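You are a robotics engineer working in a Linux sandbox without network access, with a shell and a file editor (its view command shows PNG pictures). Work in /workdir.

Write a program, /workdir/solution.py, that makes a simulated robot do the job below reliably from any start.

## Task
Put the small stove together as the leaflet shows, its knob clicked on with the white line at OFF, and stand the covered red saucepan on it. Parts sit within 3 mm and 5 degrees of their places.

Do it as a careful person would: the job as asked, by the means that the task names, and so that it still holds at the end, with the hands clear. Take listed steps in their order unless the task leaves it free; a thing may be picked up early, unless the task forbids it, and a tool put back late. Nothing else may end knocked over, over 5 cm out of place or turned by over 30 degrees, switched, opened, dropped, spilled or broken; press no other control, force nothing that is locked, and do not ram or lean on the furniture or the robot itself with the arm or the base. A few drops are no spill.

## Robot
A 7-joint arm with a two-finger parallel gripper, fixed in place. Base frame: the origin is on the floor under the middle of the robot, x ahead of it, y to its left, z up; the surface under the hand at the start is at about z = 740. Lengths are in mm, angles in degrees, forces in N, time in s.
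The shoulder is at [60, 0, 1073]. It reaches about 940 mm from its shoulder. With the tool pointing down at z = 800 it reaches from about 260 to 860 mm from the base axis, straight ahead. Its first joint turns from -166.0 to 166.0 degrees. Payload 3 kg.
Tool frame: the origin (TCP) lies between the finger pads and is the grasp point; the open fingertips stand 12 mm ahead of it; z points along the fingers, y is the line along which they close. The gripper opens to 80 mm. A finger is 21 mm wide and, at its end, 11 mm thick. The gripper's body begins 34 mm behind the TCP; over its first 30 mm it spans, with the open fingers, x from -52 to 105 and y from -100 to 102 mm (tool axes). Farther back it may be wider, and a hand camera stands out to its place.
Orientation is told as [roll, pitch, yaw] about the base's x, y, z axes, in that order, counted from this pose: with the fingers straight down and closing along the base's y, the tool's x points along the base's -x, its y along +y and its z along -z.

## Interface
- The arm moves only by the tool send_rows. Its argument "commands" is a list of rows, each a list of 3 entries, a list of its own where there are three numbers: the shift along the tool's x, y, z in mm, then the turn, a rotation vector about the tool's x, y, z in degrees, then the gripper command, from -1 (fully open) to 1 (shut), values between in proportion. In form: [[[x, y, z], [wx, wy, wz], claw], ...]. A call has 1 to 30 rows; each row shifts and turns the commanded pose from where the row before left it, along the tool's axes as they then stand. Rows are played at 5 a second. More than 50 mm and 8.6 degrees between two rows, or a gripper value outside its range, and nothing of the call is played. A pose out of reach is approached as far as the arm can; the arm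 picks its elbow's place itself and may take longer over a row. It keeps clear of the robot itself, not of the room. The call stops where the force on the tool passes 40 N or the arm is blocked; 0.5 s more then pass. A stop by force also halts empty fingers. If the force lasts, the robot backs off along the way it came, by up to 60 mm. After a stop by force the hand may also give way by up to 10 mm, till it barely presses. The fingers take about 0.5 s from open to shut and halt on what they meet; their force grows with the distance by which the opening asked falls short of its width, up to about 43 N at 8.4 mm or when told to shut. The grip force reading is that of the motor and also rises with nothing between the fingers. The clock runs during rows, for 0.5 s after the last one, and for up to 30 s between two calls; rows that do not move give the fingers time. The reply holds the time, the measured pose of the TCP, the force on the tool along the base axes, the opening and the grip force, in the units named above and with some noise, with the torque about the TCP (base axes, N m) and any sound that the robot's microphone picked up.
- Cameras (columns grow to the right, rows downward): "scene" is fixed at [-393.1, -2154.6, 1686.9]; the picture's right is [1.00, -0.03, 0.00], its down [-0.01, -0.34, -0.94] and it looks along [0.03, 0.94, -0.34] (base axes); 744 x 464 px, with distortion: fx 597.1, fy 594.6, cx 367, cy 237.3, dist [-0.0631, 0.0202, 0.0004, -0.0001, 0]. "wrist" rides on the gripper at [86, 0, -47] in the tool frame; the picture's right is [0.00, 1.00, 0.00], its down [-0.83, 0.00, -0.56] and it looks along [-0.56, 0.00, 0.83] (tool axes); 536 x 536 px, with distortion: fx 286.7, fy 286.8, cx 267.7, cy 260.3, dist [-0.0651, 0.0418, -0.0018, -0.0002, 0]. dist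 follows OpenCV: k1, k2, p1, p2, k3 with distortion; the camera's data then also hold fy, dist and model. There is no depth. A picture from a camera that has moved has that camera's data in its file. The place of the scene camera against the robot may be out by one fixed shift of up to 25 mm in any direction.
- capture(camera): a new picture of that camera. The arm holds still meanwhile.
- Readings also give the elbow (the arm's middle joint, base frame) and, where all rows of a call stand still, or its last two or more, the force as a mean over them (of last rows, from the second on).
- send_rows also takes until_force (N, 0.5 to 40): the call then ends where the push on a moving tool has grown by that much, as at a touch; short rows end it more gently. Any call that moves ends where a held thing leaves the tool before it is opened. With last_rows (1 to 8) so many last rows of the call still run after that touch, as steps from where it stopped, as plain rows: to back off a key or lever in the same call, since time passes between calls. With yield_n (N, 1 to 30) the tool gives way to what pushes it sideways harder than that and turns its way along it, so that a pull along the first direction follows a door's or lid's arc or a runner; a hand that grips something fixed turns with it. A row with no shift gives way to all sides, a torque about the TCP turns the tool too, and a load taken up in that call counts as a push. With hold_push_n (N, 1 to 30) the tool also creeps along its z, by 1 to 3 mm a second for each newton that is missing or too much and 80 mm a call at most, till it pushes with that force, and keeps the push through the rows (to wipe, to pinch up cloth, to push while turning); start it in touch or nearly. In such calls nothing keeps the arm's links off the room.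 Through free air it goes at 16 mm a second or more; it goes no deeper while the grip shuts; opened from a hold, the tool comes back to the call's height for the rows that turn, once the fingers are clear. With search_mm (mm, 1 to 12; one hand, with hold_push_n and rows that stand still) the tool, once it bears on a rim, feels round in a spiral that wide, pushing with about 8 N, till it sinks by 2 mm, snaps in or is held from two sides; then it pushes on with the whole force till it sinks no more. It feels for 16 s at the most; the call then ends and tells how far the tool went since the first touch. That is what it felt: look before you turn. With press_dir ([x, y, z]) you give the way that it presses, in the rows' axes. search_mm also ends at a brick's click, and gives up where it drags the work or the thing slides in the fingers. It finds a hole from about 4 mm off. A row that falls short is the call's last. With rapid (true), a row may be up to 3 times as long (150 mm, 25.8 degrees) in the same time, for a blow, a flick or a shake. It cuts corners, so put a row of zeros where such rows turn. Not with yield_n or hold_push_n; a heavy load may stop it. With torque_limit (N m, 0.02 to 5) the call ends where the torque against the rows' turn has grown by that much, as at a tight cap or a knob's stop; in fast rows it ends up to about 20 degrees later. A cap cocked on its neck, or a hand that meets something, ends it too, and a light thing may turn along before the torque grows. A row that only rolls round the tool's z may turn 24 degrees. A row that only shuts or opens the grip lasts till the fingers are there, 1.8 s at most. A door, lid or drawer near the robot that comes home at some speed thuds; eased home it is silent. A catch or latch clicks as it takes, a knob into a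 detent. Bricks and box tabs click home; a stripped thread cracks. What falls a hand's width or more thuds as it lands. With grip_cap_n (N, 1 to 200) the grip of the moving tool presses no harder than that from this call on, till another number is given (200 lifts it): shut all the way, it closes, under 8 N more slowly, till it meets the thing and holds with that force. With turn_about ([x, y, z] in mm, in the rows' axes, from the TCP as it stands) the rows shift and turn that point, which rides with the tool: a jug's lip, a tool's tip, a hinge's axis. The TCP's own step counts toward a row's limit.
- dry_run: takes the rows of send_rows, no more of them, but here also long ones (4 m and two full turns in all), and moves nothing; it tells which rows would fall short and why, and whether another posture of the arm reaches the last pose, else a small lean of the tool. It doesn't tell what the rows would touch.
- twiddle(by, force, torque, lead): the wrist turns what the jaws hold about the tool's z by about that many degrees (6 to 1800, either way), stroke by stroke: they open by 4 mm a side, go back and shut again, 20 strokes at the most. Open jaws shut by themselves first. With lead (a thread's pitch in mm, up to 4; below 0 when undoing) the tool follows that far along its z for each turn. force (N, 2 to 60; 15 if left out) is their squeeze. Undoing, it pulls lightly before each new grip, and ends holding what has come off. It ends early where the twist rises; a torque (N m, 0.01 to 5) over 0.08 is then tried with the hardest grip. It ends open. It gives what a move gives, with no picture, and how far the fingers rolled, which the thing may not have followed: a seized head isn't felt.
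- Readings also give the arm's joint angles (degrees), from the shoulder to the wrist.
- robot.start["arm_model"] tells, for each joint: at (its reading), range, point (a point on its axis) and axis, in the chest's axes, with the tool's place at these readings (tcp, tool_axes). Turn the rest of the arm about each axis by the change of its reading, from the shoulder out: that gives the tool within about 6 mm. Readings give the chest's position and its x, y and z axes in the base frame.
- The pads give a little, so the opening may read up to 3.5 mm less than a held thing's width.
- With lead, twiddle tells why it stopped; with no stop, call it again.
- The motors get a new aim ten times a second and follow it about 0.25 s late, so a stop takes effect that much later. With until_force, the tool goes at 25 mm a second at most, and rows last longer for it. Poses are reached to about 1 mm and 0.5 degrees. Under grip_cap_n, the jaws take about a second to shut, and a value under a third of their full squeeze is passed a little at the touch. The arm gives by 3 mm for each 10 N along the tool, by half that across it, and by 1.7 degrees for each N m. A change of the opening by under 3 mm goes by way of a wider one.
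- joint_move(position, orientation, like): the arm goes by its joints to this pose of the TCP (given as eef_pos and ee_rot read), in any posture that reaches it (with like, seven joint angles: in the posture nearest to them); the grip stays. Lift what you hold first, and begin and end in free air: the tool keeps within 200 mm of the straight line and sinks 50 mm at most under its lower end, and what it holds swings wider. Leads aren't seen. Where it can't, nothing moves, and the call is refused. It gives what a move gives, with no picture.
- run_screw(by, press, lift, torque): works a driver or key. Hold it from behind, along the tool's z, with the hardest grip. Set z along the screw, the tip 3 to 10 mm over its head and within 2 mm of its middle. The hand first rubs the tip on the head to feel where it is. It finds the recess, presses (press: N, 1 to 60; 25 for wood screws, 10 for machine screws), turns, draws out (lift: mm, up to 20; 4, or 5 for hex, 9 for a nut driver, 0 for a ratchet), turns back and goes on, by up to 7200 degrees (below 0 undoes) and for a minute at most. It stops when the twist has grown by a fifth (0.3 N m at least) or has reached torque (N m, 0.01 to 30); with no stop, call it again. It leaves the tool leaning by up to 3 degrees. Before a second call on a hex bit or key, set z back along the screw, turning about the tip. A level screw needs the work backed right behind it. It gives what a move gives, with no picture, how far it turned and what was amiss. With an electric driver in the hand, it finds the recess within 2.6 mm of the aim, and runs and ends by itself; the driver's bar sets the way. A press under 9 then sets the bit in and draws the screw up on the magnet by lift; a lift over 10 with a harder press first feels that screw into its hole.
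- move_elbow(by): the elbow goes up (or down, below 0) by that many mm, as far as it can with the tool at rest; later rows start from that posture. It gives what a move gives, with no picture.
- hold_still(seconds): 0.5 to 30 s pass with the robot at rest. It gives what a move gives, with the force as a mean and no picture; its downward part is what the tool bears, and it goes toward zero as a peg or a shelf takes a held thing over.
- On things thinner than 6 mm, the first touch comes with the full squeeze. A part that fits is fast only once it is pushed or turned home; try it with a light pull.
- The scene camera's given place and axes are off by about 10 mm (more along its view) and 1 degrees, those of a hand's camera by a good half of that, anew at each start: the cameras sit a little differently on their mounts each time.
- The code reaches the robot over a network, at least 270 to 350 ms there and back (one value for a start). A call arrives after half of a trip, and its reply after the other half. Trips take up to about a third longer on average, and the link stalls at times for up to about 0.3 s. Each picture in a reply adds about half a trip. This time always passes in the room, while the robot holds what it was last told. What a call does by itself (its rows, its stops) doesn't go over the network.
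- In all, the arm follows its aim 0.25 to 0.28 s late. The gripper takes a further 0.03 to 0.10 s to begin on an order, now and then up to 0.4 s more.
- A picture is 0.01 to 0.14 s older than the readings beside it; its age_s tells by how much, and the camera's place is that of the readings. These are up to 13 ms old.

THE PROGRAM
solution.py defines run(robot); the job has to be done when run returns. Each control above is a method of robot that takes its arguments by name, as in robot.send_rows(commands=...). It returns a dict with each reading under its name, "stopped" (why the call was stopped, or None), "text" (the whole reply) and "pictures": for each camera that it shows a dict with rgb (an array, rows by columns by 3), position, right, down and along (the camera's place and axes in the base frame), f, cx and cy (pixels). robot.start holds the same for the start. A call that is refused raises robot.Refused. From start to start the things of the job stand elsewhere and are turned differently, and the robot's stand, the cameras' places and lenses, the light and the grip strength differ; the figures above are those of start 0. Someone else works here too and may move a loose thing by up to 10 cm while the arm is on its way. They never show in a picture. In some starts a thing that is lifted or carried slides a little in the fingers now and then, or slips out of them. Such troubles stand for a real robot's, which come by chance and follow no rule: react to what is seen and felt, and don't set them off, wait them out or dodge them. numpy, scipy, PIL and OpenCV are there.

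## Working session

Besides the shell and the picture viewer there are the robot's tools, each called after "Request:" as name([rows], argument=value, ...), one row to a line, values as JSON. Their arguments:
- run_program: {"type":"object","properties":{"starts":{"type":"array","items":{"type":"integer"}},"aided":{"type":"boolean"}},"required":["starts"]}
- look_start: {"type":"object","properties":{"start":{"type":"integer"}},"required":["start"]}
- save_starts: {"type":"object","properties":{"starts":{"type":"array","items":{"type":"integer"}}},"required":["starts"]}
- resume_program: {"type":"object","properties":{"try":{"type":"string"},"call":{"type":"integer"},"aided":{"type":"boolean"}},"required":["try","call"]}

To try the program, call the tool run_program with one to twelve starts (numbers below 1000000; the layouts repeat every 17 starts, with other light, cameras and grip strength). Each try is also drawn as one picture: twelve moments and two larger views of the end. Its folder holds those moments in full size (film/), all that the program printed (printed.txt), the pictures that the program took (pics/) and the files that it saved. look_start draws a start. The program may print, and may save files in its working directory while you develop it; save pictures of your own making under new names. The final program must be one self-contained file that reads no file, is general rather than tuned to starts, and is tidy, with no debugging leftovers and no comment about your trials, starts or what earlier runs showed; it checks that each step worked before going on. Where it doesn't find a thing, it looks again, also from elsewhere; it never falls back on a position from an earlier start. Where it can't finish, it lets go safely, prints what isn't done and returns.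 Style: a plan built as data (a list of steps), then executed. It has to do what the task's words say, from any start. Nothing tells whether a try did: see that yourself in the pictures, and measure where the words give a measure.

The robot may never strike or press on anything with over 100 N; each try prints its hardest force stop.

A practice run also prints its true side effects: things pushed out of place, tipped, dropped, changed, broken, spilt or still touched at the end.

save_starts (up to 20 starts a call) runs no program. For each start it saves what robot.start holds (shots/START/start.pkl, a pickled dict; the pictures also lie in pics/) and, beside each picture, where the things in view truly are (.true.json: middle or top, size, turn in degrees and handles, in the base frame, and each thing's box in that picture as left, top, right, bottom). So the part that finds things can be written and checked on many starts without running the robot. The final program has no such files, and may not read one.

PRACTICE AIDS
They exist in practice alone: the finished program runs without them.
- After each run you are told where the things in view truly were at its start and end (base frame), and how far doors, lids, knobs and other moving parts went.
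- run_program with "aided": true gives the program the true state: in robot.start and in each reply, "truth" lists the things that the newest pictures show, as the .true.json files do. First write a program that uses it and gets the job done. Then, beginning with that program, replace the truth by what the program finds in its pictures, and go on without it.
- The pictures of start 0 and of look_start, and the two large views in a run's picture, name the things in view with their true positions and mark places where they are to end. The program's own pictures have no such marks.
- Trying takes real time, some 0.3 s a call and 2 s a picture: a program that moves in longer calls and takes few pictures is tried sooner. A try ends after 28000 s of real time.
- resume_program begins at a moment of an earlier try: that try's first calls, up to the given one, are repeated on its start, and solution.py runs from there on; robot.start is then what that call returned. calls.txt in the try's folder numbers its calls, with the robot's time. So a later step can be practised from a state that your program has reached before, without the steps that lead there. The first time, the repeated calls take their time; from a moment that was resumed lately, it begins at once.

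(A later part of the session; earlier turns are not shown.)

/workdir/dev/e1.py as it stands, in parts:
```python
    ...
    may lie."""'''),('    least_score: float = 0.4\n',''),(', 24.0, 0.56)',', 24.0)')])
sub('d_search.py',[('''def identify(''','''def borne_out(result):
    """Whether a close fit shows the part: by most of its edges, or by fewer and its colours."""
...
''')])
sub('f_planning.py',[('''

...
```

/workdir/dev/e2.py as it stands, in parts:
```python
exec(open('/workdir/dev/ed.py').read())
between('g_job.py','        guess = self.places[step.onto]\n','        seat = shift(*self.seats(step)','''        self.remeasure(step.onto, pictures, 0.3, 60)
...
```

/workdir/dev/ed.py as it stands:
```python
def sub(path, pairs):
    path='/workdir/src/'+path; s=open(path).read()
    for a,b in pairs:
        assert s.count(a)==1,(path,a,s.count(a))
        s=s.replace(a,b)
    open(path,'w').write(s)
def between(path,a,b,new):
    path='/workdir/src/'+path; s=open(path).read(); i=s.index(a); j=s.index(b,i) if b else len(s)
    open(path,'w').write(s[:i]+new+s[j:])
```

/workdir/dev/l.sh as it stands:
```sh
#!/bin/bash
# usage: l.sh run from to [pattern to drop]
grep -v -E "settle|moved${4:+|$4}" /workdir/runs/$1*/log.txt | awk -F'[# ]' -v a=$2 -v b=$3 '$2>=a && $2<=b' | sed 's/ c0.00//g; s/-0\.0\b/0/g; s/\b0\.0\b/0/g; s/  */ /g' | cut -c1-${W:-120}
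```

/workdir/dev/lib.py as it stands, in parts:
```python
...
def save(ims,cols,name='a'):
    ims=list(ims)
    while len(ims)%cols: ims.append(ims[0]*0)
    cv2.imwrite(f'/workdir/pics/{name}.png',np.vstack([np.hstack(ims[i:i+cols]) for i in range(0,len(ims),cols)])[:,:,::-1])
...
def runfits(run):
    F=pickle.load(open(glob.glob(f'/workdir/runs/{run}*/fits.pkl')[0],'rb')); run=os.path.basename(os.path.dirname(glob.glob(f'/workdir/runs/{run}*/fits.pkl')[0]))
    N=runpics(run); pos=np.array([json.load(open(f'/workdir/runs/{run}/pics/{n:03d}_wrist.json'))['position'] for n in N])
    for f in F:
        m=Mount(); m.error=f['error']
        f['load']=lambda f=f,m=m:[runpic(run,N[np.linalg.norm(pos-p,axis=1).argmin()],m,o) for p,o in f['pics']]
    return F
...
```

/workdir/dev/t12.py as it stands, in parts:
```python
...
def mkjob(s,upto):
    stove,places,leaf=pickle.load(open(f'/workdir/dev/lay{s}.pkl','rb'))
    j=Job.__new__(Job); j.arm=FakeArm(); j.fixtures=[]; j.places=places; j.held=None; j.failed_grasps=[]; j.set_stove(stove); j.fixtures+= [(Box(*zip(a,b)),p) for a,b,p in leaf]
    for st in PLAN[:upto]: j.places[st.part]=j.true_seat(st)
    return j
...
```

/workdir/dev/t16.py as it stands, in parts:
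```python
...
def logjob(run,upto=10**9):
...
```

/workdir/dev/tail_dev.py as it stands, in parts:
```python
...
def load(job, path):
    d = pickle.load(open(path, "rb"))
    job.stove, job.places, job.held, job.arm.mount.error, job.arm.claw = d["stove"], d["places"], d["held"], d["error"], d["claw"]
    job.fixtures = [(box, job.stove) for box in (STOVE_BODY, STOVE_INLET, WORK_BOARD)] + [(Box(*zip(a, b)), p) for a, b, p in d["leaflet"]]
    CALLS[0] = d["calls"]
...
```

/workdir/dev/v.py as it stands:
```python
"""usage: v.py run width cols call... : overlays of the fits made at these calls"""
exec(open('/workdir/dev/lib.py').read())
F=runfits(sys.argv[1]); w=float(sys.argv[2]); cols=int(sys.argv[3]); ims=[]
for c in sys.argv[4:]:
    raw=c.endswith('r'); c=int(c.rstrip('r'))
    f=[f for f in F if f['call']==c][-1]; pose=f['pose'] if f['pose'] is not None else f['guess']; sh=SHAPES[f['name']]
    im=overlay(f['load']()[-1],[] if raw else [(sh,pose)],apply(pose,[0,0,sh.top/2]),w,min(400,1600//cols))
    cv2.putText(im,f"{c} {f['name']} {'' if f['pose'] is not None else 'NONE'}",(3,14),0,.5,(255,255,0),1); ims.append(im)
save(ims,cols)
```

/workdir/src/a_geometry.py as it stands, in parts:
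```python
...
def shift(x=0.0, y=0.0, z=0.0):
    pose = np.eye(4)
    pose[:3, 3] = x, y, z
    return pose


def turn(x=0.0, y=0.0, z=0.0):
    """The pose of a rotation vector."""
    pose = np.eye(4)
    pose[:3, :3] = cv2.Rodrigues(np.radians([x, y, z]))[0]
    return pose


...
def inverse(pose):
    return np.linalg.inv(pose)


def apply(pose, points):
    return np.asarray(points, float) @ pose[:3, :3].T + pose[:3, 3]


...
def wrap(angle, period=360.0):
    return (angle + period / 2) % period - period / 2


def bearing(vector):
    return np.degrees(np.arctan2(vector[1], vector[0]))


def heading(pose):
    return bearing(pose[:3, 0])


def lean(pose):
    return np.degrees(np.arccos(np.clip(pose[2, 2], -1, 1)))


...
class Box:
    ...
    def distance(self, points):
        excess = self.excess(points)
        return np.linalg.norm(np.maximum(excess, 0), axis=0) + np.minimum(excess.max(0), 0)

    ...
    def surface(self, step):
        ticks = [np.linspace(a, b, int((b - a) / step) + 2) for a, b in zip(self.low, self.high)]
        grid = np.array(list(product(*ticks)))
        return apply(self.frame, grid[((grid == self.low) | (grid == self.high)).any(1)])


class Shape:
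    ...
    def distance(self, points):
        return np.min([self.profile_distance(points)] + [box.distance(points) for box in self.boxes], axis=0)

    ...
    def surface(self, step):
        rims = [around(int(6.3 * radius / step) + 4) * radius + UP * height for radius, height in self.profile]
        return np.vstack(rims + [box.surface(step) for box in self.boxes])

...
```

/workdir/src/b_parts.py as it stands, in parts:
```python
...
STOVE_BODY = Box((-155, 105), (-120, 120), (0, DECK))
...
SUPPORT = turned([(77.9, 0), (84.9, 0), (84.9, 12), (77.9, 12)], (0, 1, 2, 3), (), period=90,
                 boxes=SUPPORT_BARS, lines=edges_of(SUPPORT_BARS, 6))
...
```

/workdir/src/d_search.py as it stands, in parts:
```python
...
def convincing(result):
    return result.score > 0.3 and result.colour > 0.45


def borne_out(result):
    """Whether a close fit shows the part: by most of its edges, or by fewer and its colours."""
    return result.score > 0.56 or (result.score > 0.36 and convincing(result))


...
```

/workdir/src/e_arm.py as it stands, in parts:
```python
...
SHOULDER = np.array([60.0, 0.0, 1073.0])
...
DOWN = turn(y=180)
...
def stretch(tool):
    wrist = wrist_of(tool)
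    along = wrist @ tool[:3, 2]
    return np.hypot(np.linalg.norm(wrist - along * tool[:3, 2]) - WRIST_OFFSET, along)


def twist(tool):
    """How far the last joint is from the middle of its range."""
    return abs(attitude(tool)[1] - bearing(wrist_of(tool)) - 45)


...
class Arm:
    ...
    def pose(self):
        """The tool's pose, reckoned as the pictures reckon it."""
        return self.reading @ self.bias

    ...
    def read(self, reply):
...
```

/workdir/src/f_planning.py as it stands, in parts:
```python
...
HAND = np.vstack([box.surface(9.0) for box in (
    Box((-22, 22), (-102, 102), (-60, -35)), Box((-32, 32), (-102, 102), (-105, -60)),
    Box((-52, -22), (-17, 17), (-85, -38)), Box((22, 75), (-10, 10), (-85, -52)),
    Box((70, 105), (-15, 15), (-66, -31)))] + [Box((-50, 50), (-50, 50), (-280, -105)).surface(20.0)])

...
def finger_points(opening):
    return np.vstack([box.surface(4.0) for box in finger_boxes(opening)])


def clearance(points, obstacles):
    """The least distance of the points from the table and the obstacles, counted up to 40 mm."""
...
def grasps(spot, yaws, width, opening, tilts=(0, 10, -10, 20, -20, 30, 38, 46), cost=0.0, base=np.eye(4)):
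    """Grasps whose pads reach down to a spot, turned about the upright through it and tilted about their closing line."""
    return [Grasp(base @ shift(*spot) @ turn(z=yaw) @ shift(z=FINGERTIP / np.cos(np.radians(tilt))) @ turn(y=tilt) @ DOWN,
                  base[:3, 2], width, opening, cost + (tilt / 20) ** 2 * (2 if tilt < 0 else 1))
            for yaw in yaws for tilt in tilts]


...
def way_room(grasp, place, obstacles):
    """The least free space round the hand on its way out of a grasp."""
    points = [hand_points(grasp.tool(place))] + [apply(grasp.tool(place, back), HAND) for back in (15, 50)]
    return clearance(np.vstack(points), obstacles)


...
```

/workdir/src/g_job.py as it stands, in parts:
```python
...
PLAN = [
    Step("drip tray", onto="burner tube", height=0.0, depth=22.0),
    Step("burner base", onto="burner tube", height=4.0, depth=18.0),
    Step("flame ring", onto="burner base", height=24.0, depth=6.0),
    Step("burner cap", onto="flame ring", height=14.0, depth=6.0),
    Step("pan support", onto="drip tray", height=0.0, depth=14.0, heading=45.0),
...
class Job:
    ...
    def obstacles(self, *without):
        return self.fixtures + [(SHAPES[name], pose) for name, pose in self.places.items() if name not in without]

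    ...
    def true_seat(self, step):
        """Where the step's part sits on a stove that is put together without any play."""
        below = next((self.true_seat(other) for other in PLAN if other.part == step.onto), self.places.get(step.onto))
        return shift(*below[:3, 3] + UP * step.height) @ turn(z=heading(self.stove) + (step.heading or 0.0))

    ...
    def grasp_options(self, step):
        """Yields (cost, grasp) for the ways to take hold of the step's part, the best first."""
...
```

```bash
cd /workdir; dev/l.sh 022_start9 40 145; echo; dev/l.sh 022_start5 40 75 measure;  dev/l.sh 022_start5 222 292; sed -n '/^#24[0-2] /p;/^#26[2-4] /p;/^#28[7-9] /p' runs/022_start5/arm.txt | cut -c1-250; python3 dev/v.py 022_start9 110 4 107r 107 140 175
```

```text
#56 recal [-0.3 0.5 -1.3 0 0 0 0.4 -0.3 -0.2] [-0.2 -0.3 0.3 0.2 -0.1 -0.2 0 0 0 0.5 -0.1 0.2 -0.1 -0.3 0.1 0 -0.4 0 -0.
#62 sharpen [s0.70 n200] (-0.1 0.1 -0.1|0 0 0)
#62 stove (501.6 -24.3 746.0|0 0 -0.5)
#62 STEP drip tray 1
#64 dry 19 would fall short: row 6, 7, 8, 9, 10, 11, 12 (row 6: joint 4 at its end (1 is at the shoulder); short by 9.0 
#65 grasp drip tray 2.0 (314.4 281.9 764.9|-21.6 -10.3 49.2) 2.6 True
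#68 unwound [52.1, -19.2, 8.7, 131.4, 3.1, 67.4, -2.7]
#70 measure drip tray 1 [s0.61 c1.00 n397] (0.4 -0.1 0.6|-0.7 -0.5 0) 0
#72 measure drip tray 2 [s0.60 c1.00 n789] (-0.3 -0.1 -0.1|0 0 0) 0
#75 at grasp stopped in row 11: (1.2 0.5 -0.4|-0.1 -0.2 -0.1)
#76 measure drip tray 3 [s0.60 c1.00 n1060] (0 0.1 0.3|0 0 0) 0
#77 gripped 3.4 [-0.9 -0.4 -0.8] (0 0 0|-0.3 0.4 -0.2)
#80 measure drip tray 1 [s0.62 c1.00 n257] (-1.7 0.3 1.0|-0.1 -1.0 0) 0.9
#84 measure drip tray 1 [s0.60 c1.00 n256] (-0.2 -0.1 0.1|-0.1 0 0) 0.1
#87 measure drip tray 1 [s0.62 c1.00 n256] (-0.2 0 0.2|-0.1 0 0) 0.1
#87 remeasure burner tube [s0.58 n168] [s0.57 n168] (-0.3 0.1 0|0 0 0)
#89 measure drip tray 1 [s0.62 c1.00 n256] (-0.2 -0.1 0.3|0 0 0) 0.1
#90 down stopped in row 26: [0.4 0.2 2.5] (-0.3 0.6 0|0.1 0 0.3)
#97 measure drip tray 2 [s0.56 c1.00 n757] (0 -0.1 -0.7|-0.1 0 0) 0
#97 seated (-0.5 0.3 -0.6|0 0 30.3)
#97 STEP burner base 1
#99 grasp burner base 0.04 (495.2 -247.9 771.5|0 0.3 60.0) 58 True
#101 measure burner base 1 [s0.47 c0.92 n244] (-0.1 -0.1 0.1|-0.1 0.1 0) 0
#103 measure burner base 2 [s0.46 c0.74 n593] (0.2 -0.2 -0.1|0 0 0) 0
#106 at grasp None (0 0.1 0.1|0.2 0.1 0)
#107 measure burner base last only [s0.50 c0.28 n456] (-0.1 -0.3 0.1|0.2 0.1 0)
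#107 TROUBLE the burner base is not where it was
#120 remeasure drip tray [s0.56 n1108] [s0.56 n1108] (-0.2 0 0.1|0.3 0.3 0)
#120 STEP burner base 2
#130 found burner base [s0.50 c1.00 n439] (-4.6 -224.3 -0.8|-1.0 0.3 0.5)
#132 grasp burner base 0.04 (495.2 -248.1 772.2|-0.8 0.8 60.0) 58 True
#134 measure burner base 1 [s0.50 c0.93 n241] (0 0 0|0 0.1 0) 0
#136 measure burner base 2 [s0.49 c0.76 n594] (-0.2 0 0.3|0 0 0) 0
#139 at grasp None (0.2 0.5 -0.4|-0.1 -0.1 -0.1)
#140 measure burner base last only [s0.50 c0.24 n455] (0 -0.1 0.1|0.2 0.1 0)
#140 TROUBLE the burner base is not where it was

#56 recal [0 -0.3 -0.2 -0.1 0 0 0.4 0.2 -0.1] [0 0.2 0.1 0.1 0 -0.5 -0.1 0.4 -0.3 0.1 -0.1 0.3 0.2 -0.4 0.1 -0.1 -0.1 0.
#62 sharpen [s0.73 n213] (0.1 0 0.1|0 0 0)
#62 stove (430.0 529.5 746.0|0 0 41.9)
#62 STEP drip tray 1
#64 grasp drip tray 1.06 (120.8 612.7 765.8|-16.9 -20.1 98.5) 2.6 True
#71 at grasp None (0.9 0.3 -0.2|-0.1 -0.1 -0.1)
#73 gripped 3.1 [-0.7 0.2 0.4] (-0.6 -0.9 0.2|-0.1 0 0)
#223 measure pan support 2 [s0.73 c0.99 n1662] (-0.4 -0.1 -1.0|0 0 0.1) 0
#223 seated (0.6 -0.2 -0.5|0 0 -89.9)
#223 STEP knob 1
#225 grasp knob 25.92 (443.7 729.9 777.2|19.1 1.2 -137.2) 31 False
#227 measure knob 1 [s0.64 c0.97 n121] (-0.1 -0.6 -0.1|-1.9 0.6 -0.6) 0
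#228 grasp knob 26.4 (444.4 730.1 776.0|18.9 1.9 -137.7) 31 False
#230 measure knob 2 [s0.64 c0.97 n241] (-0.2 -0.1 -0.1|-0.8 1.4 -0.1) 0
#232 measure knob 3 [s0.63 c0.95 n404] (0.2 0.2 -0.8|0 0 -1.7) 0
#233 grasp knob 24.75 (444.9 730.1 777.8|2.9 -13.9 40.9) 31 False
#236 measure knob 4 [s0.63 c0.97 n547] (0.4 0.5 2.1|0.1 1.4 0.8) 0
#238 measure knob 5 [s0.62 c0.96 n747] (0 0 -0.1|0 0 -1.0) 0
#242 at grasp stopped in row 6: (-3.3 -0.4 -14.6|0.1 0 0.3)
#242 TROUBLE the hand met something on its way to the knob
#255 remeasure pan support [s0.68 n2045] [s0.68 n2045] (-0.1 -0.1 0|0 0.1 0)
#255 remeasure burner cap [s0.84 n152] [s0.86 n155] (-0.1 -0.1 0.3|-0.3 0.1 0)
#255 remeasure flame ring [s0.59 n395] [s0.59 n395] (-0.1 -0.1 -0.4|-0.1 -0.2 0)
#255 remeasure burner base [s0.66 n194] [s0.66 n195] (-0.1 0 -0.2|-0.2 -0.1 0)
#255 remeasure drip tray [s0.68 n961] [s0.69 n959] (-0.3 0.2 0.5|0.7 -0.1 0)
#255 STEP knob 2
#257 grasp knob 31.7 (444.9 728.8 774.7|2.3 -13.8 41.3) 31 False
#259 measure knob 1 [s0.67 c1.00 n117] (-0.5 0 -0.2|0.1 1.2 -0.1) 0
#261 measure knob 2 [s0.63 c0.97 n347] (1.0 0.5 2.4|0 0 -0.1) 0
#264 at grasp stopped in row 8: (-4.1 0.3 -12.2|0 0.1 -0.2)
#264 TROUBLE the hand met something on its way to the knob
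#277 remeasure pan support [s0.69 n2029] [s0.69 n2027] (0.1 0 0.2|0 -0.1 0)
#277 remeasure burner cap [s0.83 n151] [s0.83 n154] (0 0 0.2|-0.2 0.2 0)
#277 remeasure flame ring [s0.58 n395] [s0.58 n395] (0 0 0.2|-0.1 -0.3 0)
#277 remeasure burner base [s0.62 n198] [s0.62 n197] (0.1 0.1 0.1|-0.1 -0.1 0)
#277 remeasure drip tray [s0.69 n957] [s0.69 n957] (0 0.1 0.3|0.1 -0.1 0)
#277 STEP knob 3
#279 grasp knob 28.45 (444.8 731.2 776.0|19.0 2.6 -137.9) 31 False
#282 measure knob 1 [s0.66 c0.97 n120] (-0.2 -0.3 -0.1|-1.0 1.2 -0.3) 0
#284 measure knob 2 [s0.64 c0.95 n291] (-0.2 0.1 0.6|0 0 -1.6) 0
#289 at grasp stopped in row 6: (4.8 1.8 -16.3|0.1 0 0)
#289 TROUBLE the hand met something on its way to the knob
#240 6r [444.2, 729.9, 804.7] [-2.1, -14.0, 40.8] F[0.1, 0.5, 0.1] w54.7 q[59.1, 68.5, 7.8, 52.4, -19.0, 48.3, 32.0] 
#241 1r [445.1, 730.6, 803.5] [-2.1, -13.9, 40.3] F[-0.5, -0.2, 0.0] w54.7 q[59.3, 69.0, 7.7, 51.5, -18.9, 48.8, 32.4] 
#242 10r [444.7, 731.1, 793.7] [-2.2, -13.8, 40.3] F[-1.1, -0.2, 1.7] w54.7 q[59.5, 70.5, 7.5, 50.1, -18.9, 48.8, 32.4] stopped in row 6: the force on the tool changed by as much as was asked; the commanded pose now lies on the row's line, as far alo
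#262 1r [445.4, 729.9, 827.7] [-2.8, -13.5, 41.8] F[0.5, 0.9, -0.6] w52.1 q[52.6, 68.2, 21.0, 51.6, -33.0, 53.4, 35.4] 
#263 6r [444.5, 730.2, 798.9] [-2.8, -13.5, 41.8] F[0.1, -0.2, -0.3] w52.1 q[53.4, 71.6, 20.2, 49.4, -33.1, 51.9, 35.4] 
#264 11r [445.0, 731.2, 786.6] [-2.8, -13.4, 41.8] F[0.4, 1.0, 1.3] w52.1 q[54.0, 73.8, 19.8, 47.0, -32.9, 52.0, 35.0] stopped in row 8: the force on the tool changed by as much as was asked; the commanded pose now lies on the row's line, as far alon
#287 1r [443.3, 731.9, 800.9] [3.4, 14.8, -137.3] F[0.3, 0.3, -0.5] w56.1 q[42.3, 78.7, 47.7, 48.8, -64.7, 59.2, -137.1] 
#288 1r [444.2, 730.9, 801.7] [2.9, 14.7, -137.4] F[0.1, 0.1, 0.8] w56.1 q[41.8, 78.4, 48.0, 49.5, -64.5, 58.8, -137.2] 
#289 10r [445.3, 731.4, 793.8] [3.2, 14.6, -137.4] F[-0.5, 0.3, 0.4] w56.1 q[42.8, 79.7, 47.4, 47.5, -64.2, 59.0, -137.8] stopped in row 6: the force on the tool changed by as much as was asked; the commanded pose now lies on the row's line, as far a
```

View /workdir/pics/a.png

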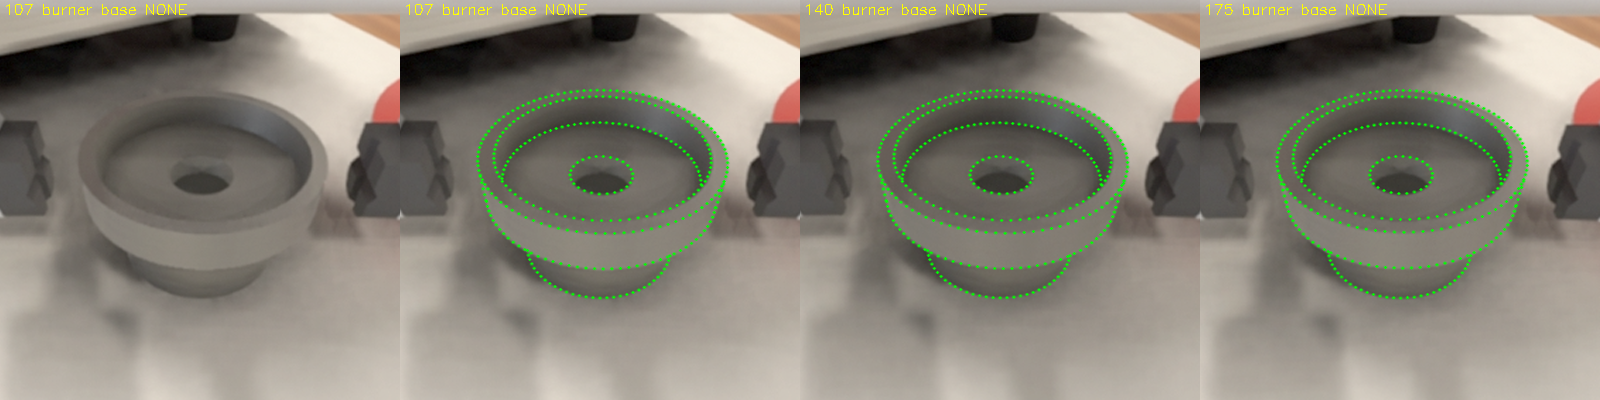

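```bash
cd /workdir && cat > dev/t24.py <<'E'
exec(open('/workdir/dev/t16.py').read().split('if len(sys.argv)')[0])
F=runfits('022_start5')
ims=[]
for c in (227,238,261,284):
    f=[f for f in F if f['call']==c][-1]; p=f['load']()[-1]; ims.append((255*(p.rgb/255.)**.7).astype(np.uint8))
save(ims,2)
E
python3 dev/t24.py; grep -E "at grasp|grasp knob" runs/022_start5/log.txt | sed -n '11,60p' | cut -c1-110; grep found runs/022_start5/log.txt | cut -c1-110; python3 -c "
import json,glob
for f in glob.glob('/workdir/shots/5/*true.json')+glob.glob('/workdir/shots/5/pics/*true.json'):
    print(f); print(str(json.load(open(f)))[:2500])"
```

```text
#264   at grasp stopped in row 8:  (-4.1 0.3 -12.2|-0.0 0.1 -0.2)
#279 grasp knob 28.45 (444.8 731.2 776.0|19.0 2.6 -137.9) 31 False
#289   at grasp stopped in row 6:  (4.8 1.8 -16.3|0.1 -0.0 0.0)
#307 grasp knob 32.05 (445.3 731.5 778.2|22.0 0.1 -137.1) 31 False
#315   at grasp stopped in row 8:  (4.6 2.2 -13.9|0.1 0.1 -0.3)
#330 grasp knob 37.55 (445.0 730.5 777.4|20.2 1.2 -137.6) 31 False
#338   at grasp stopped in row 6:  (5.4 1.7 -15.2|-0.3 0.3 -0.5)
#353 grasp knob 40.04 (445.0 728.4 776.4|2.4 -13.4 40.7) 31 False
#361   at grasp stopped in row 5:  (-4.1 -0.2 -17.1|0.1 0.0 0.1)
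#379 grasp knob 43.75 (447.4 730.5 776.6|2.1 -15.9 40.0) 31 False
#382 grasp knob 46.45 (445.7 729.2 774.1|19.5 1.4 -138.1) 31 False
#387 grasp knob 43.99 (442.6 729.3 777.9|18.6 0.9 -137.0) 31 False
#394   at grasp stopped in row 6:  (3.7 1.5 -15.1|-0.2 -0.0 0.1)
#409 grasp knob 49.21 (443.4 728.8 777.4|19.3 0.2 -137.1) 31 False
#417   at grasp stopped in row 6:  (4.3 2.5 -13.9|0.0 -0.1 0.0)
#432 grasp knob 52.51 (444.1 730.2 777.4|19.9 0.7 -137.1) 31 False
#440   at grasp stopped in row 7:  (4.3 0.8 -15.0|0.2 -0.3 -0.1)
#455 grasp knob 48.25 (445.8 729.6 776.9|2.7 -14.1 40.6) 31 False
#462   at grasp stopped in row 7:  (-3.6 -1.8 -14.3|0.2 0.3 0.0)
#480 grasp knob 52.81 (446.6 729.7 775.7|1.9 -15.0 40.5) 31 False
#487   at grasp stopped in row 7:  (-3.5 -0.1 -16.8|0.1 -0.1 -0.2)
#502 grasp knob 56.78 (444.4 729.9 776.6|3.0 -13.5 41.2) 31 False
#511   at grasp stopped in row 9:  (-2.8 -0.3 -10.2|0.3 0.3 -0.1)
#35 found saucepan [s0.76 c0.77 n1115] (-109.4 -219.8 0.0|0.3 -0.0 -90.1)
#35 found lid [s0.84 c0.83 n464] (60.0 -222.3 -0.6|-0.0 0.0 -41.9)
#35 found pan support [s0.61 c0.73 n2016] (60.1 327.1 0.1|0.2 -0.2 -34.9)
#35 found drip tray [s0.72 c1.00 n1314] (-109.7 228.0 -0.3|0.1 0.9 -41.9)
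#35 found burner base [s0.60 c1.00 n543] (19.7 -358.3 -0.4|-0.3 0.7 -41.9)
#35 found flame ring [s0.73 c0.95 n420] (107.7 -381.4 -0.7|-1.2 1.0 -41.9)
#35 found knob [s0.68 c0.91 n254] (140.2 133.2 -0.2|-0.7 -0.5 154.5)
#35 found burner cap [s0.59 c0.91 n125] (-146.9 424.4 -1.7|-23.4 -10.8 -41.1)
/workdir/shots/5/pics/000_wrist.true.json
{'time_s': 0.0, 'things': [{'name': 'small steel stove', 'centre': [418.0, 506.0, 794.0], 'size': [260.0, 260.0, 97.0], 'yaw': -48.0, 'tilt': 0, 'foot_top_z': [746.0, 843.0], 'box': [388, -36, 563, 279]}, {'name': 'drip tray', 'centre': [196.0, 627.0, 753.0], 'size': [152.0, 152.0, 14.0], 'yaw': 132.0, 'tilt': 0, 'foot_top_z': [746.0, 760.0]}, {'name': 'burner base', 'centre': [684.0, 277.0, 761.0], 'size': [58.0, 58.0, 30.0], 'yaw': 132.0, 'tilt': 0, 'foot_top_z': [746.0, 776.0], 'box': [288, 289, 325, 324]}, {'name': 'brass flame ring', 'centre': [765.0, 319.0, 756.0], 'size': [58.0, 57.0, 20.0], 'yaw': 6.0, 'tilt': 0, 'foot_top_z': [746.0, 766.0], 'box': [308, 323, 341, 348]}, {'name': 'small pan support', 'centre': [256.0, 814.0, 778.0], 'size': [170.0, 170.0, 64.0], 'yaw': 142.0, 'tilt': 0, 'foot_top_z': [746.0, 810.0]}, {'name': 'red saucepan', 'centre': [533.0, 251.0, 787.0], 'size': [238.0, 122.0, 81.0], 'yaw': -48.0, 'tilt': 0, 'foot_top_z': [746.0, 827.0], 'box': [224, 146, 397, 302]}, {'name': 'red saucepan lid', 'centre': [623.0, 405.0, 764.0], 'size': [128.0, 128.0, 37.0], 'yaw': 132.0, 'tilt': 0, 'foot_top_z': [746.0, 783.0], 'box': [349, 237, 433, 303]}, {'name': 'white work board', 'centre': [408.0, 510.0, 743.0], 'size': [840.0, 370.0, 6.0], 'yaw': -48.0, 'tilt': 0, 'foot_top_z': [740.0, 746.0], 'box': [170, -35, 555, 351]}]}
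/workdir/shots/5/pics/000_scene.true.json
{'time_s': 0.0, 'things': [{'name': 'small steel stove', 'centre': [418.0, 506.0, 794.0], 'size': [260.0, 260.0, 97.0], 'yaw': -48.0, 'tilt': 0, 'foot_top_z': [746.0, 843.0], 'box': [525, 209, 608, 254]}, {'name': 'drip tray', 'centre': [196.0, 627.0, 753.0], 'size': [152.0, 152.0, 14.0], 'yaw': 132.0, 'tilt': 0, 'foot_top_z': [746.0, 760.0], 'box': [512, 204, 542, 219]}, {'name': 'burner base', 'centre': [684.0, 277.0, 761.0], 'size': [58.0, 58.0, 30.0], 'yaw': 132.0, 'tilt': 0, 'foot_top_z': [746.0, 776.0], 'box': [597, 278, 617, 294]}, {'name': 'brass flame ring', 'centre': [765.0, 319.0, 756.0], 'size': [58.0, 57.0, 20.0], 'yaw': 6.0, 'tilt': 0, 'foot_top_z': [746.0, 766.0], 'box': [625, 288, 645, 301]}, {'name': 'small pan support', 'centre': [256.0, 814.0, 778.0], 'size': [170.0, 170.0, 64.0], 'yaw': 142.0, 'tilt': 0, 'foot_top_z': [746.0, 810.0], 'box': [542, 191, 582, 212]}, {'name': 'red saucepan', 'centre': [533.0, 251.0, 787.0], 'size': [238.0, 122.0, 81.0], 'yaw': -48.0, 'tilt': 0, 'foot_top_z': [746.0, 827.0], 'box': [538, 241, 577, 279]}, {'name': 'red saucepan lid', 'centre': [623.0, 405.0, 764.0], 'size': [128.0, 128.0, 37.0], 'yaw': 132.0, 'tilt': 0, 'foot_top_z': [746.0, 783.0], 'box': [583, 258, 622, 278]}, {'name': 'white work board', 'centre': [408.0, 510.0, 743.0], 'size': [840.0, 370.0, 6.0], 'yaw': -48.0, 'tilt': 0, 'foot_top_z': [740.0, 746.0], 'box': [500, 197, 653, 308]}]}
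```

View /workdir/pics/a.png

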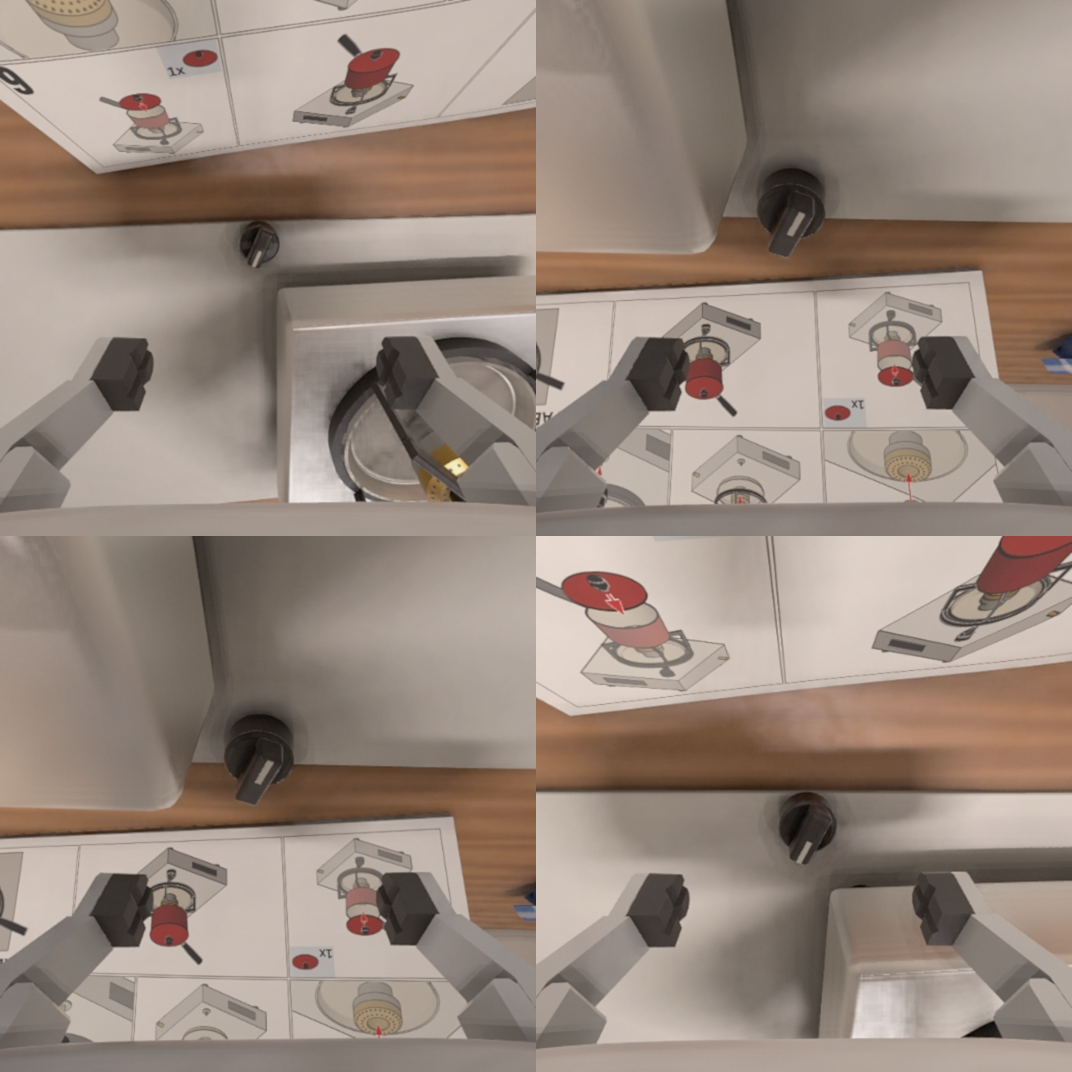

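```bash
cd /workdir && cat > dev/t25.py <<'E'
exec(open('/workdir/dev/t16.py').read().split('if len(sys.argv)')[0])
j=logjob('022_start5',60)
for q in PLAN[:5]: j.places[q.part]=j.true_seat(q)
for l in open('/workdir/runs/022_start5/arm.txt'):
    m=re.match(r'#(\d+) \d+r (\[.*?\]) (\[.*?\]) F(\[.*?\])',l)
    if int(m[1])>230 and 'stopped' in l:
        p,r,F=map(eval,m.groups()[1:])
        tool=shift(*p); tool[:3,:3]=Rotation.from_euler('xyz',r,degrees=True).as_matrix()@DOWN[:3,:3]
        T=inverse(tool)@j.stove
        e=apply(T,[(105,120,75),(105,75,75),(105,30,75)])
        S=apply(inverse(tool)@j.places['pan support'],SUPPORT.surface(2)); d=np.min([b.distance(S) for b in (Box((-22,22),(-102,102),(-60,-35)),Box((-32,32),(-102,102),(-105,-60)))],axis=0)
        print(m[1],e.round(0).tolist(),'supp',S[d.argmin()].round(0),round(d.min()),'F',(j.stove[:3,:3].T@F).round(1),round(clearance(apply(tool,HAND),j.obstacles('knob')),1))
E
python3 dev/t25.py; python3 - <<'E'
import importlib.util as u
for m in ('mujoco','trimesh','pybullet'): print(m,bool(u.find_spec(m)))
E
```

```text
242 [[32.0, -23.0, -35.0], [31.0, -68.0, -33.0], [30.0, -113.0, -31.0]] supp [  57.  -87. -105.] 25 F [-1.   0.6  1.7] 8.6
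264 [[32.0, -22.0, -42.0], [32.0, -67.0, -40.0], [32.0, -112.0, -37.0]] supp [  55. -111.  -55.] 25 F [1.  0.5 1.3] 6.8
289 [[-33.0, 22.0, -36.0], [-34.0, 67.0, -33.0], [-34.0, 111.0, -31.0]] supp [ -59.   85. -105.] 27 F [-0.2  0.6  0.4] 4.5
315 [[-33.0, 24.0, -36.0], [-33.0, 69.0, -32.0], [-34.0, 114.0, -27.0]] supp [ -57.   92. -103.] 25 F [-0.6 -0.8  1.2] 7.1
338 [[-33.0, 23.0, -36.0], [-34.0, 68.0, -32.0], [-34.0, 113.0, -28.0]] supp [ -58.   89. -104.] 26 F [ 1.3  0.7 -0.6] 6.0
361 [[32.0, -22.0, -35.0], [31.0, -67.0, -33.0], [30.0, -112.0, -31.0]] supp [  57.  -87. -104.] 25 F [-0.1  0.1  0. ] 7.8
394 [[-31.0, 24.0, -34.0], [-31.0, 69.0, -30.0], [-31.0, 114.0, -27.0]] supp [ -57.   90. -101.] 25 F [-0.2 -0.9  0.5] 7.0
417 [[-32.0, 22.0, -35.0], [-32.0, 67.0, -31.0], [-33.0, 111.0, -27.0]] supp [ -58.   88. -102.] 26 F [ 0.6 -1.1  0.7] 4.8
440 [[-32.0, 24.0, -35.0], [-33.0, 69.0, -32.0], [-33.0, 114.0, -28.0]] supp [ -58.   90. -103.] 26 F [-0.5  0.5  0.3] 7.3
462 [[33.0, -21.0, -37.0], [32.0, -66.0, -35.0], [31.0, -111.0, -33.0]] supp [  54. -110.  -51.] 25 F [0.1 0.2 0.2] 6.6
487 [[32.0, -23.0, -36.0], [31.0, -68.0, -33.0], [31.0, -113.0, -30.0]] supp [  56.  -88. -104.] 24 F [0.6 0.1 0.9] 8.0
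511 [[31.0, -22.0, -41.0], [31.0, -67.0, -40.0], [31.0, -112.0, -38.0]] supp [  54. -110.  -56.] 24 F [0.1 0.4 1. ] 6.8
mujoco True
trimesh False
pybullet False
```

```bash
cd /workdir && cat > dev/e3.py <<'E'
exec(open('/workdir/dev/ed.py').read())
sub('f_planning.py',[('''    Box((-22, 22), (-102, 102), (-60, -35)), Box((-32, 32), (-102, 102), (-105, -60)),
    Box((-52, -22), (-17, 17), (-85, -38)), Box((22, 75), (-10, 10), (-85, -52)),
    Box((70, 105), (-15, 15), (-66, -31)))] + [Box((-50, 50), (-50, 50), (-280, -105)).surface(20.0)])''',
'''    Box((-32, 32), (-102, 102), (-105, -35)), Box((-52, -32), (-17, 17), (-85, -38)), Box((32, 75), (-10, 10), (-85, -52)),
    Box((70, 105), (-15, 15), (-66, -31)))] + [Box((-50, 50), (-50, 50), (-280, -105)).surface(20.0)])''')])
sub('d_search.py',[('''    """Whether a close fit shows the part: by most of its edges, or by fewer and its colours."""
    return result.score > 0.56 or (result.score > 0.36 and convincing(result))''','''    """Whether a close fit shows the part.  A share of a short outline is soon met by chance, so there colour counts too."""
    return result.score > 0.56 or (result.score > 0.33 and (result.points > 200 or convincing(result)))''')])
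E
python3 dev/e3.py; cat > dev/t26.py <<'E'
exec(open('/workdir/dev/t16.py').read().split('if len(sys.argv)')[0])
# true clearance, by the present model, of the grasps that worked
for run in ('021_start8','021_start10','022_start8','022_start15','021_start7'):
    j=logjob(run,60)
    for l in open(f'/workdir/runs/{run}/arm.txt'):
        m=re.match(r'#(\d+) \d+r (\[.*?\]) (\[.*?\]) F(\[.*?\]) w(\S+)',l)
        p,r,F,w=map(eval,m.groups()[1:])
        tool=shift(*p); tool[:3,:3]=Rotation.from_euler('xyz',r,degrees=True).as_matrix()@DOWN[:3,:3]
        P=apply(tool,HAND); d=STOVE_BODY.distance(apply(inverse(j.stove),P))
        if d.min()<3: print(run,m[1],round(d.min(),1),HAND[d.argmin()].round(0),w,F,apply(inverse(j.stove),p).round(0),round(lean(tool@DOWN)))
E
python3 dev/t26.py; cat > dev/t27.py <<'E'
exec(open('/workdir/dev/t16.py').read().split('if len(sys.argv)')[0])
for s in map(int,sys.argv[1:]):
    for k in (0,5):
        if s in (8,10):
            j=logjob(f'021_start{s}',80)
            for q in PLAN[:k]: j.places[q.part]=j.true_seat(q)
        else: j=mkjob(s,k)
        place=j.places['knob']; others=j.obstacles('knob')
        c,g=next(j.grasp_options(PLAN[5]),(np.inf,None))
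        print(s,k,apply(inverse(j.stove),place[:3,3]).round(0),'hd',round(heading(j.stove)),'radial',round(bearing(place[:3,3]-SHOULDER)-heading(j.stove)),'vert stretch',round(stretch(place@shift(z=30)@DOWN)),
          f"cost {c:5.1f} lean {lean(place@g.pose@DOWN):2.0f} room {way_room(g,place,others):.1f} st {stretch(g.tool(place)):.0f}" if g else 'NONE',flush=True)
E
python3 dev/t27.py 0 1 5 6 3 2 > /tmp/a0 & python3 dev/t27.py 8 10 13 4 12 15 > /tmp/a1; wait; cat /tmp/a0 /tmp/a1
```

```text
021_start8 71 -1.2 [  32. -102.  -35.] 49.1 [0.8, 0.6, 0.3] [143.  47.  32.] 17
021_start8 72 -0.4 [  32. -102.  -35.] 49.1 [0.0, 0.9, -1.3] [144.  47.  32.] 17
021_start8 73 -0.0 [  32. -102.  -35.] 49.1 [0.0, -0.1, 0.0] [144.  46.  32.] 17
021_start8 75 -0.1 [  32. -102.  -35.] 30.6 [0.1, -0.9, 0.3] [144.  46.  32.] 17
022_start8 72 0.1 [  32. -102.  -35.] 43.0 [0.6, -0.5, 0.0] [146.  49.  32.] 17
022_start8 74 -0.3 [  32. -102.  -35.] 30.7 [0.0, -0.3, 0.3] [146.  49.  32.] 18
0 0 [146.  74.  -0.] hd 1 radial 13 vert stretch 536 cost  19.3 lean 28 room 14.0 st 641
0 5 [146.  74.  -0.] hd 1 radial 13 vert stretch 536 cost  19.5 lean 29 room 14.2 st 641
1 0 [191.   7.  -5.] hd 0 radial 2 vert stretch 713 cost   5.0 lean 20 room 9.9 st 656
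1 5 [191.   7.  -5.] hd 0 radial 2 vert stretch 713 cost  18.7 lean 15 room 13.9 st 664
5 0 [140. 133.  -1.] hd 42 radial 20 vert stretch 734 NONE
5 5 [140. 133.  -1.] hd 42 radial 20 vert stretch 734 NONE
6 0 [164. 100.  -3.] hd 0 radial 18 vert stretch 665 cost  18.9 lean 24 room 14.1 st 703
6 5 [164. 100.  -3.] hd 0 radial 18 vert stretch 665 cost  18.9 lean 24 room 14.1 st 703
3 0 [154. 194.   1.] hd 44 radial 15 vert stretch 724 cost  12.2 lean 21 room 6.3 st 671
3 5 [154. 194.   1.] hd 44 radial 15 vert stretch 724 cost  17.9 lean  8 room 17.0 st 703
2 0 [ -2. 164.   1.] hd 45 radial 30 vert stretch 460 cost   8.4 lean 37 room 13.0 st 540
2 5 [ -2. 164.   1.] hd 45 radial 30 vert stretch 460 cost   8.7 lean 37 room 12.4 st 521
8 0 [149.  50.  -0.] hd 45 radial 13 vert stretch 657 cost  24.7 lean 15 room 6.1 st 706
8 5 [149.  50.  -0.] hd 45 radial 13 vert stretch 657 cost  34.2 lean 14 room 3.1 st 707
10 0 [140.  33.   0.] hd 45 radial 8 vert stretch 632 cost  20.2 lean 20 room 12.3 st 704
10 5 [140.  33.   0.] hd 45 radial 8 vert stretch 632 cost  26.7 lean 12 room 4.9 st 676
13 0 [ 66. 163.  -0.] hd 0 radial 18 vert stretch 512 cost   4.1 lean 30 room 15.9 st 546
13 5 [ 66. 163.  -0.] hd 0 radial 18 vert stretch 512 cost  19.3 lean 28 room 14.0 st 571
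4 0 [161. 189.  -2.] hd 46 radial 23 vert stretch 695 cost   4.1 lean 10 room 30.5 st 695
4 5 [161. 189.  -2.] hd 46 radial 23 vert stretch 695 cost  13.8 lean 40 room 8.1 st 663
12 0 [  3. 172.   1.] hd 47 radial 15 vert stretch 573 cost   9.4 lean 20 room 10.8 st 587
12 5 [  3. 172.   1.] hd 47 radial 15 vert stretch 573 cost   8.9 lean 38 room 15.2 st 586
15 0 [196.  79.  -6.] hd 45 radial 4 vert stretch 679 cost   4.2 lean 21 room 13.7 st 624
15 5 [196.  79.  -6.] hd 45 radial 4 vert stretch 679 cost   9.0 lean 11 room 7.6 st 649
```

```bash
cd /workdir && cat > dev/t28.py <<'E'
exec(open('/workdir/dev/t16.py').read().split('if len(sys.argv)')[0])
j=logjob('022_start5',60); k=int(sys.argv[1])
for q in PLAN[:k]: j.places[q.part]=j.true_seat(q)
place=j.places['knob']; others=j.obstacles('knob'); rel=heading(place)-heading(j.stove)
for bounds in ([(-200,200),(-30,52),(-16,16),(-8,8),(-8,8),(12,21)],[(-200,200),(-30,52),(-25,25),(-8,8),(-8,8),(12,21)],[(-200,200),(-45,52),(-35,35),(-8,8),(-8,8),(12,21)]):
  for seed in (0,1):
    def g_of(yaw,tilt,roll,along,across,height):
        base=turn(z=yaw)@shift(along,across,height)@turn(x=roll)
        g,=grasps((0,0,0),(0,),31,min(80,42+2*abs(across)),(tilt,),base=base); return replace(g,way_out=place[2,:3],firm=False)
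    def t(x):
        g=g_of(*x); tool=g.tool(place); room=min(8,3*(708-stretch(tool)),155-twist(tool))
        if room>-20: room=min(room,3*clearance(apply(tool,finger_points(round(g.opening))),others),way_room(g,place,others))
        return .3*np.sum(np.square(np.array([*x[1:5],x[5]-14])/[40,10,6,6,5]))-room
    r=differential_evolution(t,bounds,popsize=16,maxiter=40,polish=False,seed=seed); g=g_of(*r.x)
    print(r.x.round(0),'yaw in stove',round(wrap(r.x[0]+rel)),'room',round(way_room(g,place,others),1),'st',round(stretch(g.tool(place))),flush=True)
E
python3 dev/t28.py 0 > /tmp/a0 & python3 dev/t28.py 5 > /tmp/a1; wait; paste /tmp/a0 /tmp/a1
```

```text
[34. 15. 11. -8. -8. 20.] yaw in stove -172 room 2.7 st 707	[34. 15. 11. -8. -8. 20.] yaw in stove -172 room 2.7 st 707
[37. 15. 14. -8. -8. 18.] yaw in stove -169 room 2.9 st 707	[37. 15. 14. -8. -8. 18.] yaw in stove -169 room 2.9 st 707
[-153.  -13.   -2.    8.    5.   20.] yaw in stove 1 room 1.7 st 707	[-153.  -13.   -2.    8.    5.   20.] yaw in stove 1 room 1.7 st 707
[-154.  -12.   -0.    8.    4.   21.] yaw in stove 0 room 1.7 st 707	[-154.  -12.   -0.    8.    4.   21.] yaw in stove 0 room 1.7 st 707
[34. 15. 12. -8. -7. 18.] yaw in stove -171 room 2.6 st 707	[34. 15. 12. -8. -7. 18.] yaw in stove -171 room 2.6 st 707
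[-154.  -12.   -1.    7.    4.   21.] yaw in stove 0 room 1.5 st 707	[-154.  -12.   -1.    7.    4.   21.] yaw in stove 0 room 1.5 st 707
```

```bash
cd /workdir && cat > dev/t29.py <<'E'
exec(open('/workdir/dev/t16.py').read().split('if len(sys.argv)')[0])
j=logjob('022_start5',60); k=int(sys.argv[1])
for q in PLAN[:k]: j.places[q.part]=j.true_seat(q)
place=j.places['knob']; others=j.obstacles('knob'); place=shift(*place[:3,3])@turn(z=heading(j.stove))
for yaw0 in range(-180,180,30):
  o=[]
  for R in (12,22):
    bounds=[(yaw0-15,yaw0+15),(-45,55),(-R,R),(-7,7),(-7,7),(12,21)]
    def g_of(yaw,tilt,roll,along,across,height):
        base=turn(z=yaw)@shift(along,across,height)@turn(x=roll)
        g,=grasps((0,0,0),(0,),31,min(80,42+2*abs(across)),(tilt,),base=base); return replace(g,way_out=place[2,:3],firm=False)
    def t(x):
        g=g_of(*x); tool=g.tool(place); room=min(10,1*(711-stretch(tool)),155-twist(tool))
        if room>-20: room=min(room,3*clearance(apply(tool,finger_points(round(g.opening))),others),clearance(apply(tool,HAND),others))
        return .1*np.sum(np.square(np.array([*x[1:5],x[5]-14])/[40,10,6,6,5]))-room
    r=differential_evolution(t,bounds,popsize=10,maxiter=25,polish=False,seed=0); g=g_of(*r.x)
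    o.append(f"{r.x.round(0)} room {way_room(g,place,others):.1f} st {stretch(g.tool(place)):.0f}")
  print(*o,flush=True)
E
python3 dev/t29.py 0 > /tmp/a0 & python3 dev/t29.py 5 > /tmp/a1; wait; cat /tmp/a0; echo; cat /tmp/a1; grep -h "out of reach" runs/*/arm.txt | cut -c1-330; grep -h "dry" runs/02*/log.txt | grep -i stretch | cut -c1-200 | head
```

```text
[-172.   15.   11.   -7.   -6.   17.] room 1.9 st 709 [-171.   15.   12.   -7.   -7.   18.] room 2.3 st 708
[-165.   11.   12.   -4.   -7.   16.] room -2.3 st 713 [-164.   15.   22.   -6.   -6.   17.] room 2.1 st 708
[-134.   -1.   11.    6.   -5.   21.] room -6.1 st 716 [-132.   -2.   21.   -6.   -6.   21.] room -3.6 st 714
[-90. -11.  12.  -7.  -6.  14.] room -5.3 st 711 [-90. -11.  11.  -7.  -3.  16.] room -5.2 st 716
[-62. -38.   3.  -6.  -1.  20.] room -12.6 st 723 [-67. -24.   4.  -6.  -2.  20.] room -13.4 st 724
[-16. -14. -11.  -7.  -3.  21.] room -6.9 st 718 [-15. -25. -19.  -6.   3.  21.] room -5.4 st 715
[  2. -12.  -0.   7.   7.  20.] room 1.9 st 708 [  1. -12.  -0.   7.   6.  21.] room 1.9 st 709
[45.  2. -7. -7.  6. 21.] room -11.7 st 721 [42.  2. -9. -7.  6. 21.] room -11.9 st 723
[75. -4. -8.  5. -6. 20.] room -5.4 st 716 [ 75.  17. -20.  -4.   5.  21.] room -1.2 st 713
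[ 82.   6. -12.   6.  -0.  19.] room -3.1 st 714 [ 90.  24. -22.   6.   6.  21.] room 4.4 st 706
[122.  53.  -3.   7.  -0.  20.] room -12.7 st 724 [105.  46. -20.   7.   1.  17.] room -8.6 st 720
[164.  14.  11.   6.   2.  21.] room -7.2 st 718 [165.  26.  21.   6.  -2.  21.] room -5.2 st 713

[-172.   15.   11.   -7.   -6.   17.] room 1.9 st 709 [-171.   15.   12.   -7.   -7.   18.] room 2.3 st 708
[-165.   11.   12.   -4.   -7.   16.] room -2.3 st 713 [-164.   15.   22.   -6.   -6.   17.] room 2.1 st 708
[-134.   -1.   11.    6.   -5.   21.] room -6.1 st 716 [-132.   -2.   21.   -6.   -6.   21.] room -3.6 st 714
[-90. -11.  12.  -7.  -6.  14.] room -5.3 st 711 [-90. -11.  11.  -7.  -3.  16.] room -5.2 st 716
[-62. -38.   3.  -6.  -1.  20.] room -12.6 st 723 [-67. -24.   4.  -6.  -2.  20.] room -13.4 st 724
[-16. -14. -11.  -7.  -3.  21.] room -6.9 st 718 [-15. -25. -19.  -6.   3.  21.] room -5.4 st 715
[  2. -12.  -0.   7.   7.  20.] room 1.9 st 708 [  1. -12.  -0.   7.   6.  21.] room 1.9 st 709
[45.  2. -7. -7.  6. 21.] room -11.7 st 721 [42.  2. -9. -7.  6. 21.] room -11.9 st 723
[75. -4. -8.  5. -6. 20.] room -5.4 st 716 [ 75.  17. -20.  -4.   5.  21.] room -1.2 st 713
[ 82.   6. -12.   6.  -0.  19.] room -3.1 st 714 [ 90.  24. -22.   6.   6.  21.] room 4.4 st 706
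[122.  53.  -3.   7.  -0.  20.] room -12.7 st 724 [105.  46. -20.   7.   1.  17.] room -8.6 st 720
[164.  14.  11.   6.   2.  21.] room -7.2 st 718 [165.  26.  21.   6.  -2.  21.] room -5.2 st 713
#13 21r [702.6, 190.9, 1151.3] [-0.2, 21.9, -15.9] F[-1.0, 0.4, 1.8] w79.9 q[21.5, 52.0, -29.8, 27.7, 33.8, 123.1, 27.7] out of reach, approached as far as the arm can: row 14 (row 14: the arm is stretched; short by 7.0 mm and 0.0 degrees) | joints allow a turn about the tool's z of: [90.0, -240.0]
#13 13r [620.4, -363.7, 1148.3] [0.1, 21.9, -59.3] F[0.1, -0.1, 0.3] w80.1 q[-37.9, 50.2, 5.2, 28.3, 6.2, 121.3, 27.7] out of reach, approached as far as the arm can: row 8 (row 8: the arm is stretched; short by 4.0 mm and 1.0 degrees)
#13 20r [712.3, 139.5, 1150.3] [-0.1, 22.2, -15.6] F[0.1, 0.2, 0.4] w80.0 q[6.8, 51.2, 6.0, 26.4, 6.1, 122.4, 29.3] out of reach, approached as far as the arm can: row 14 (row 14: the arm is stretched; short by 14.0 mm and 0.0 degrees)
```

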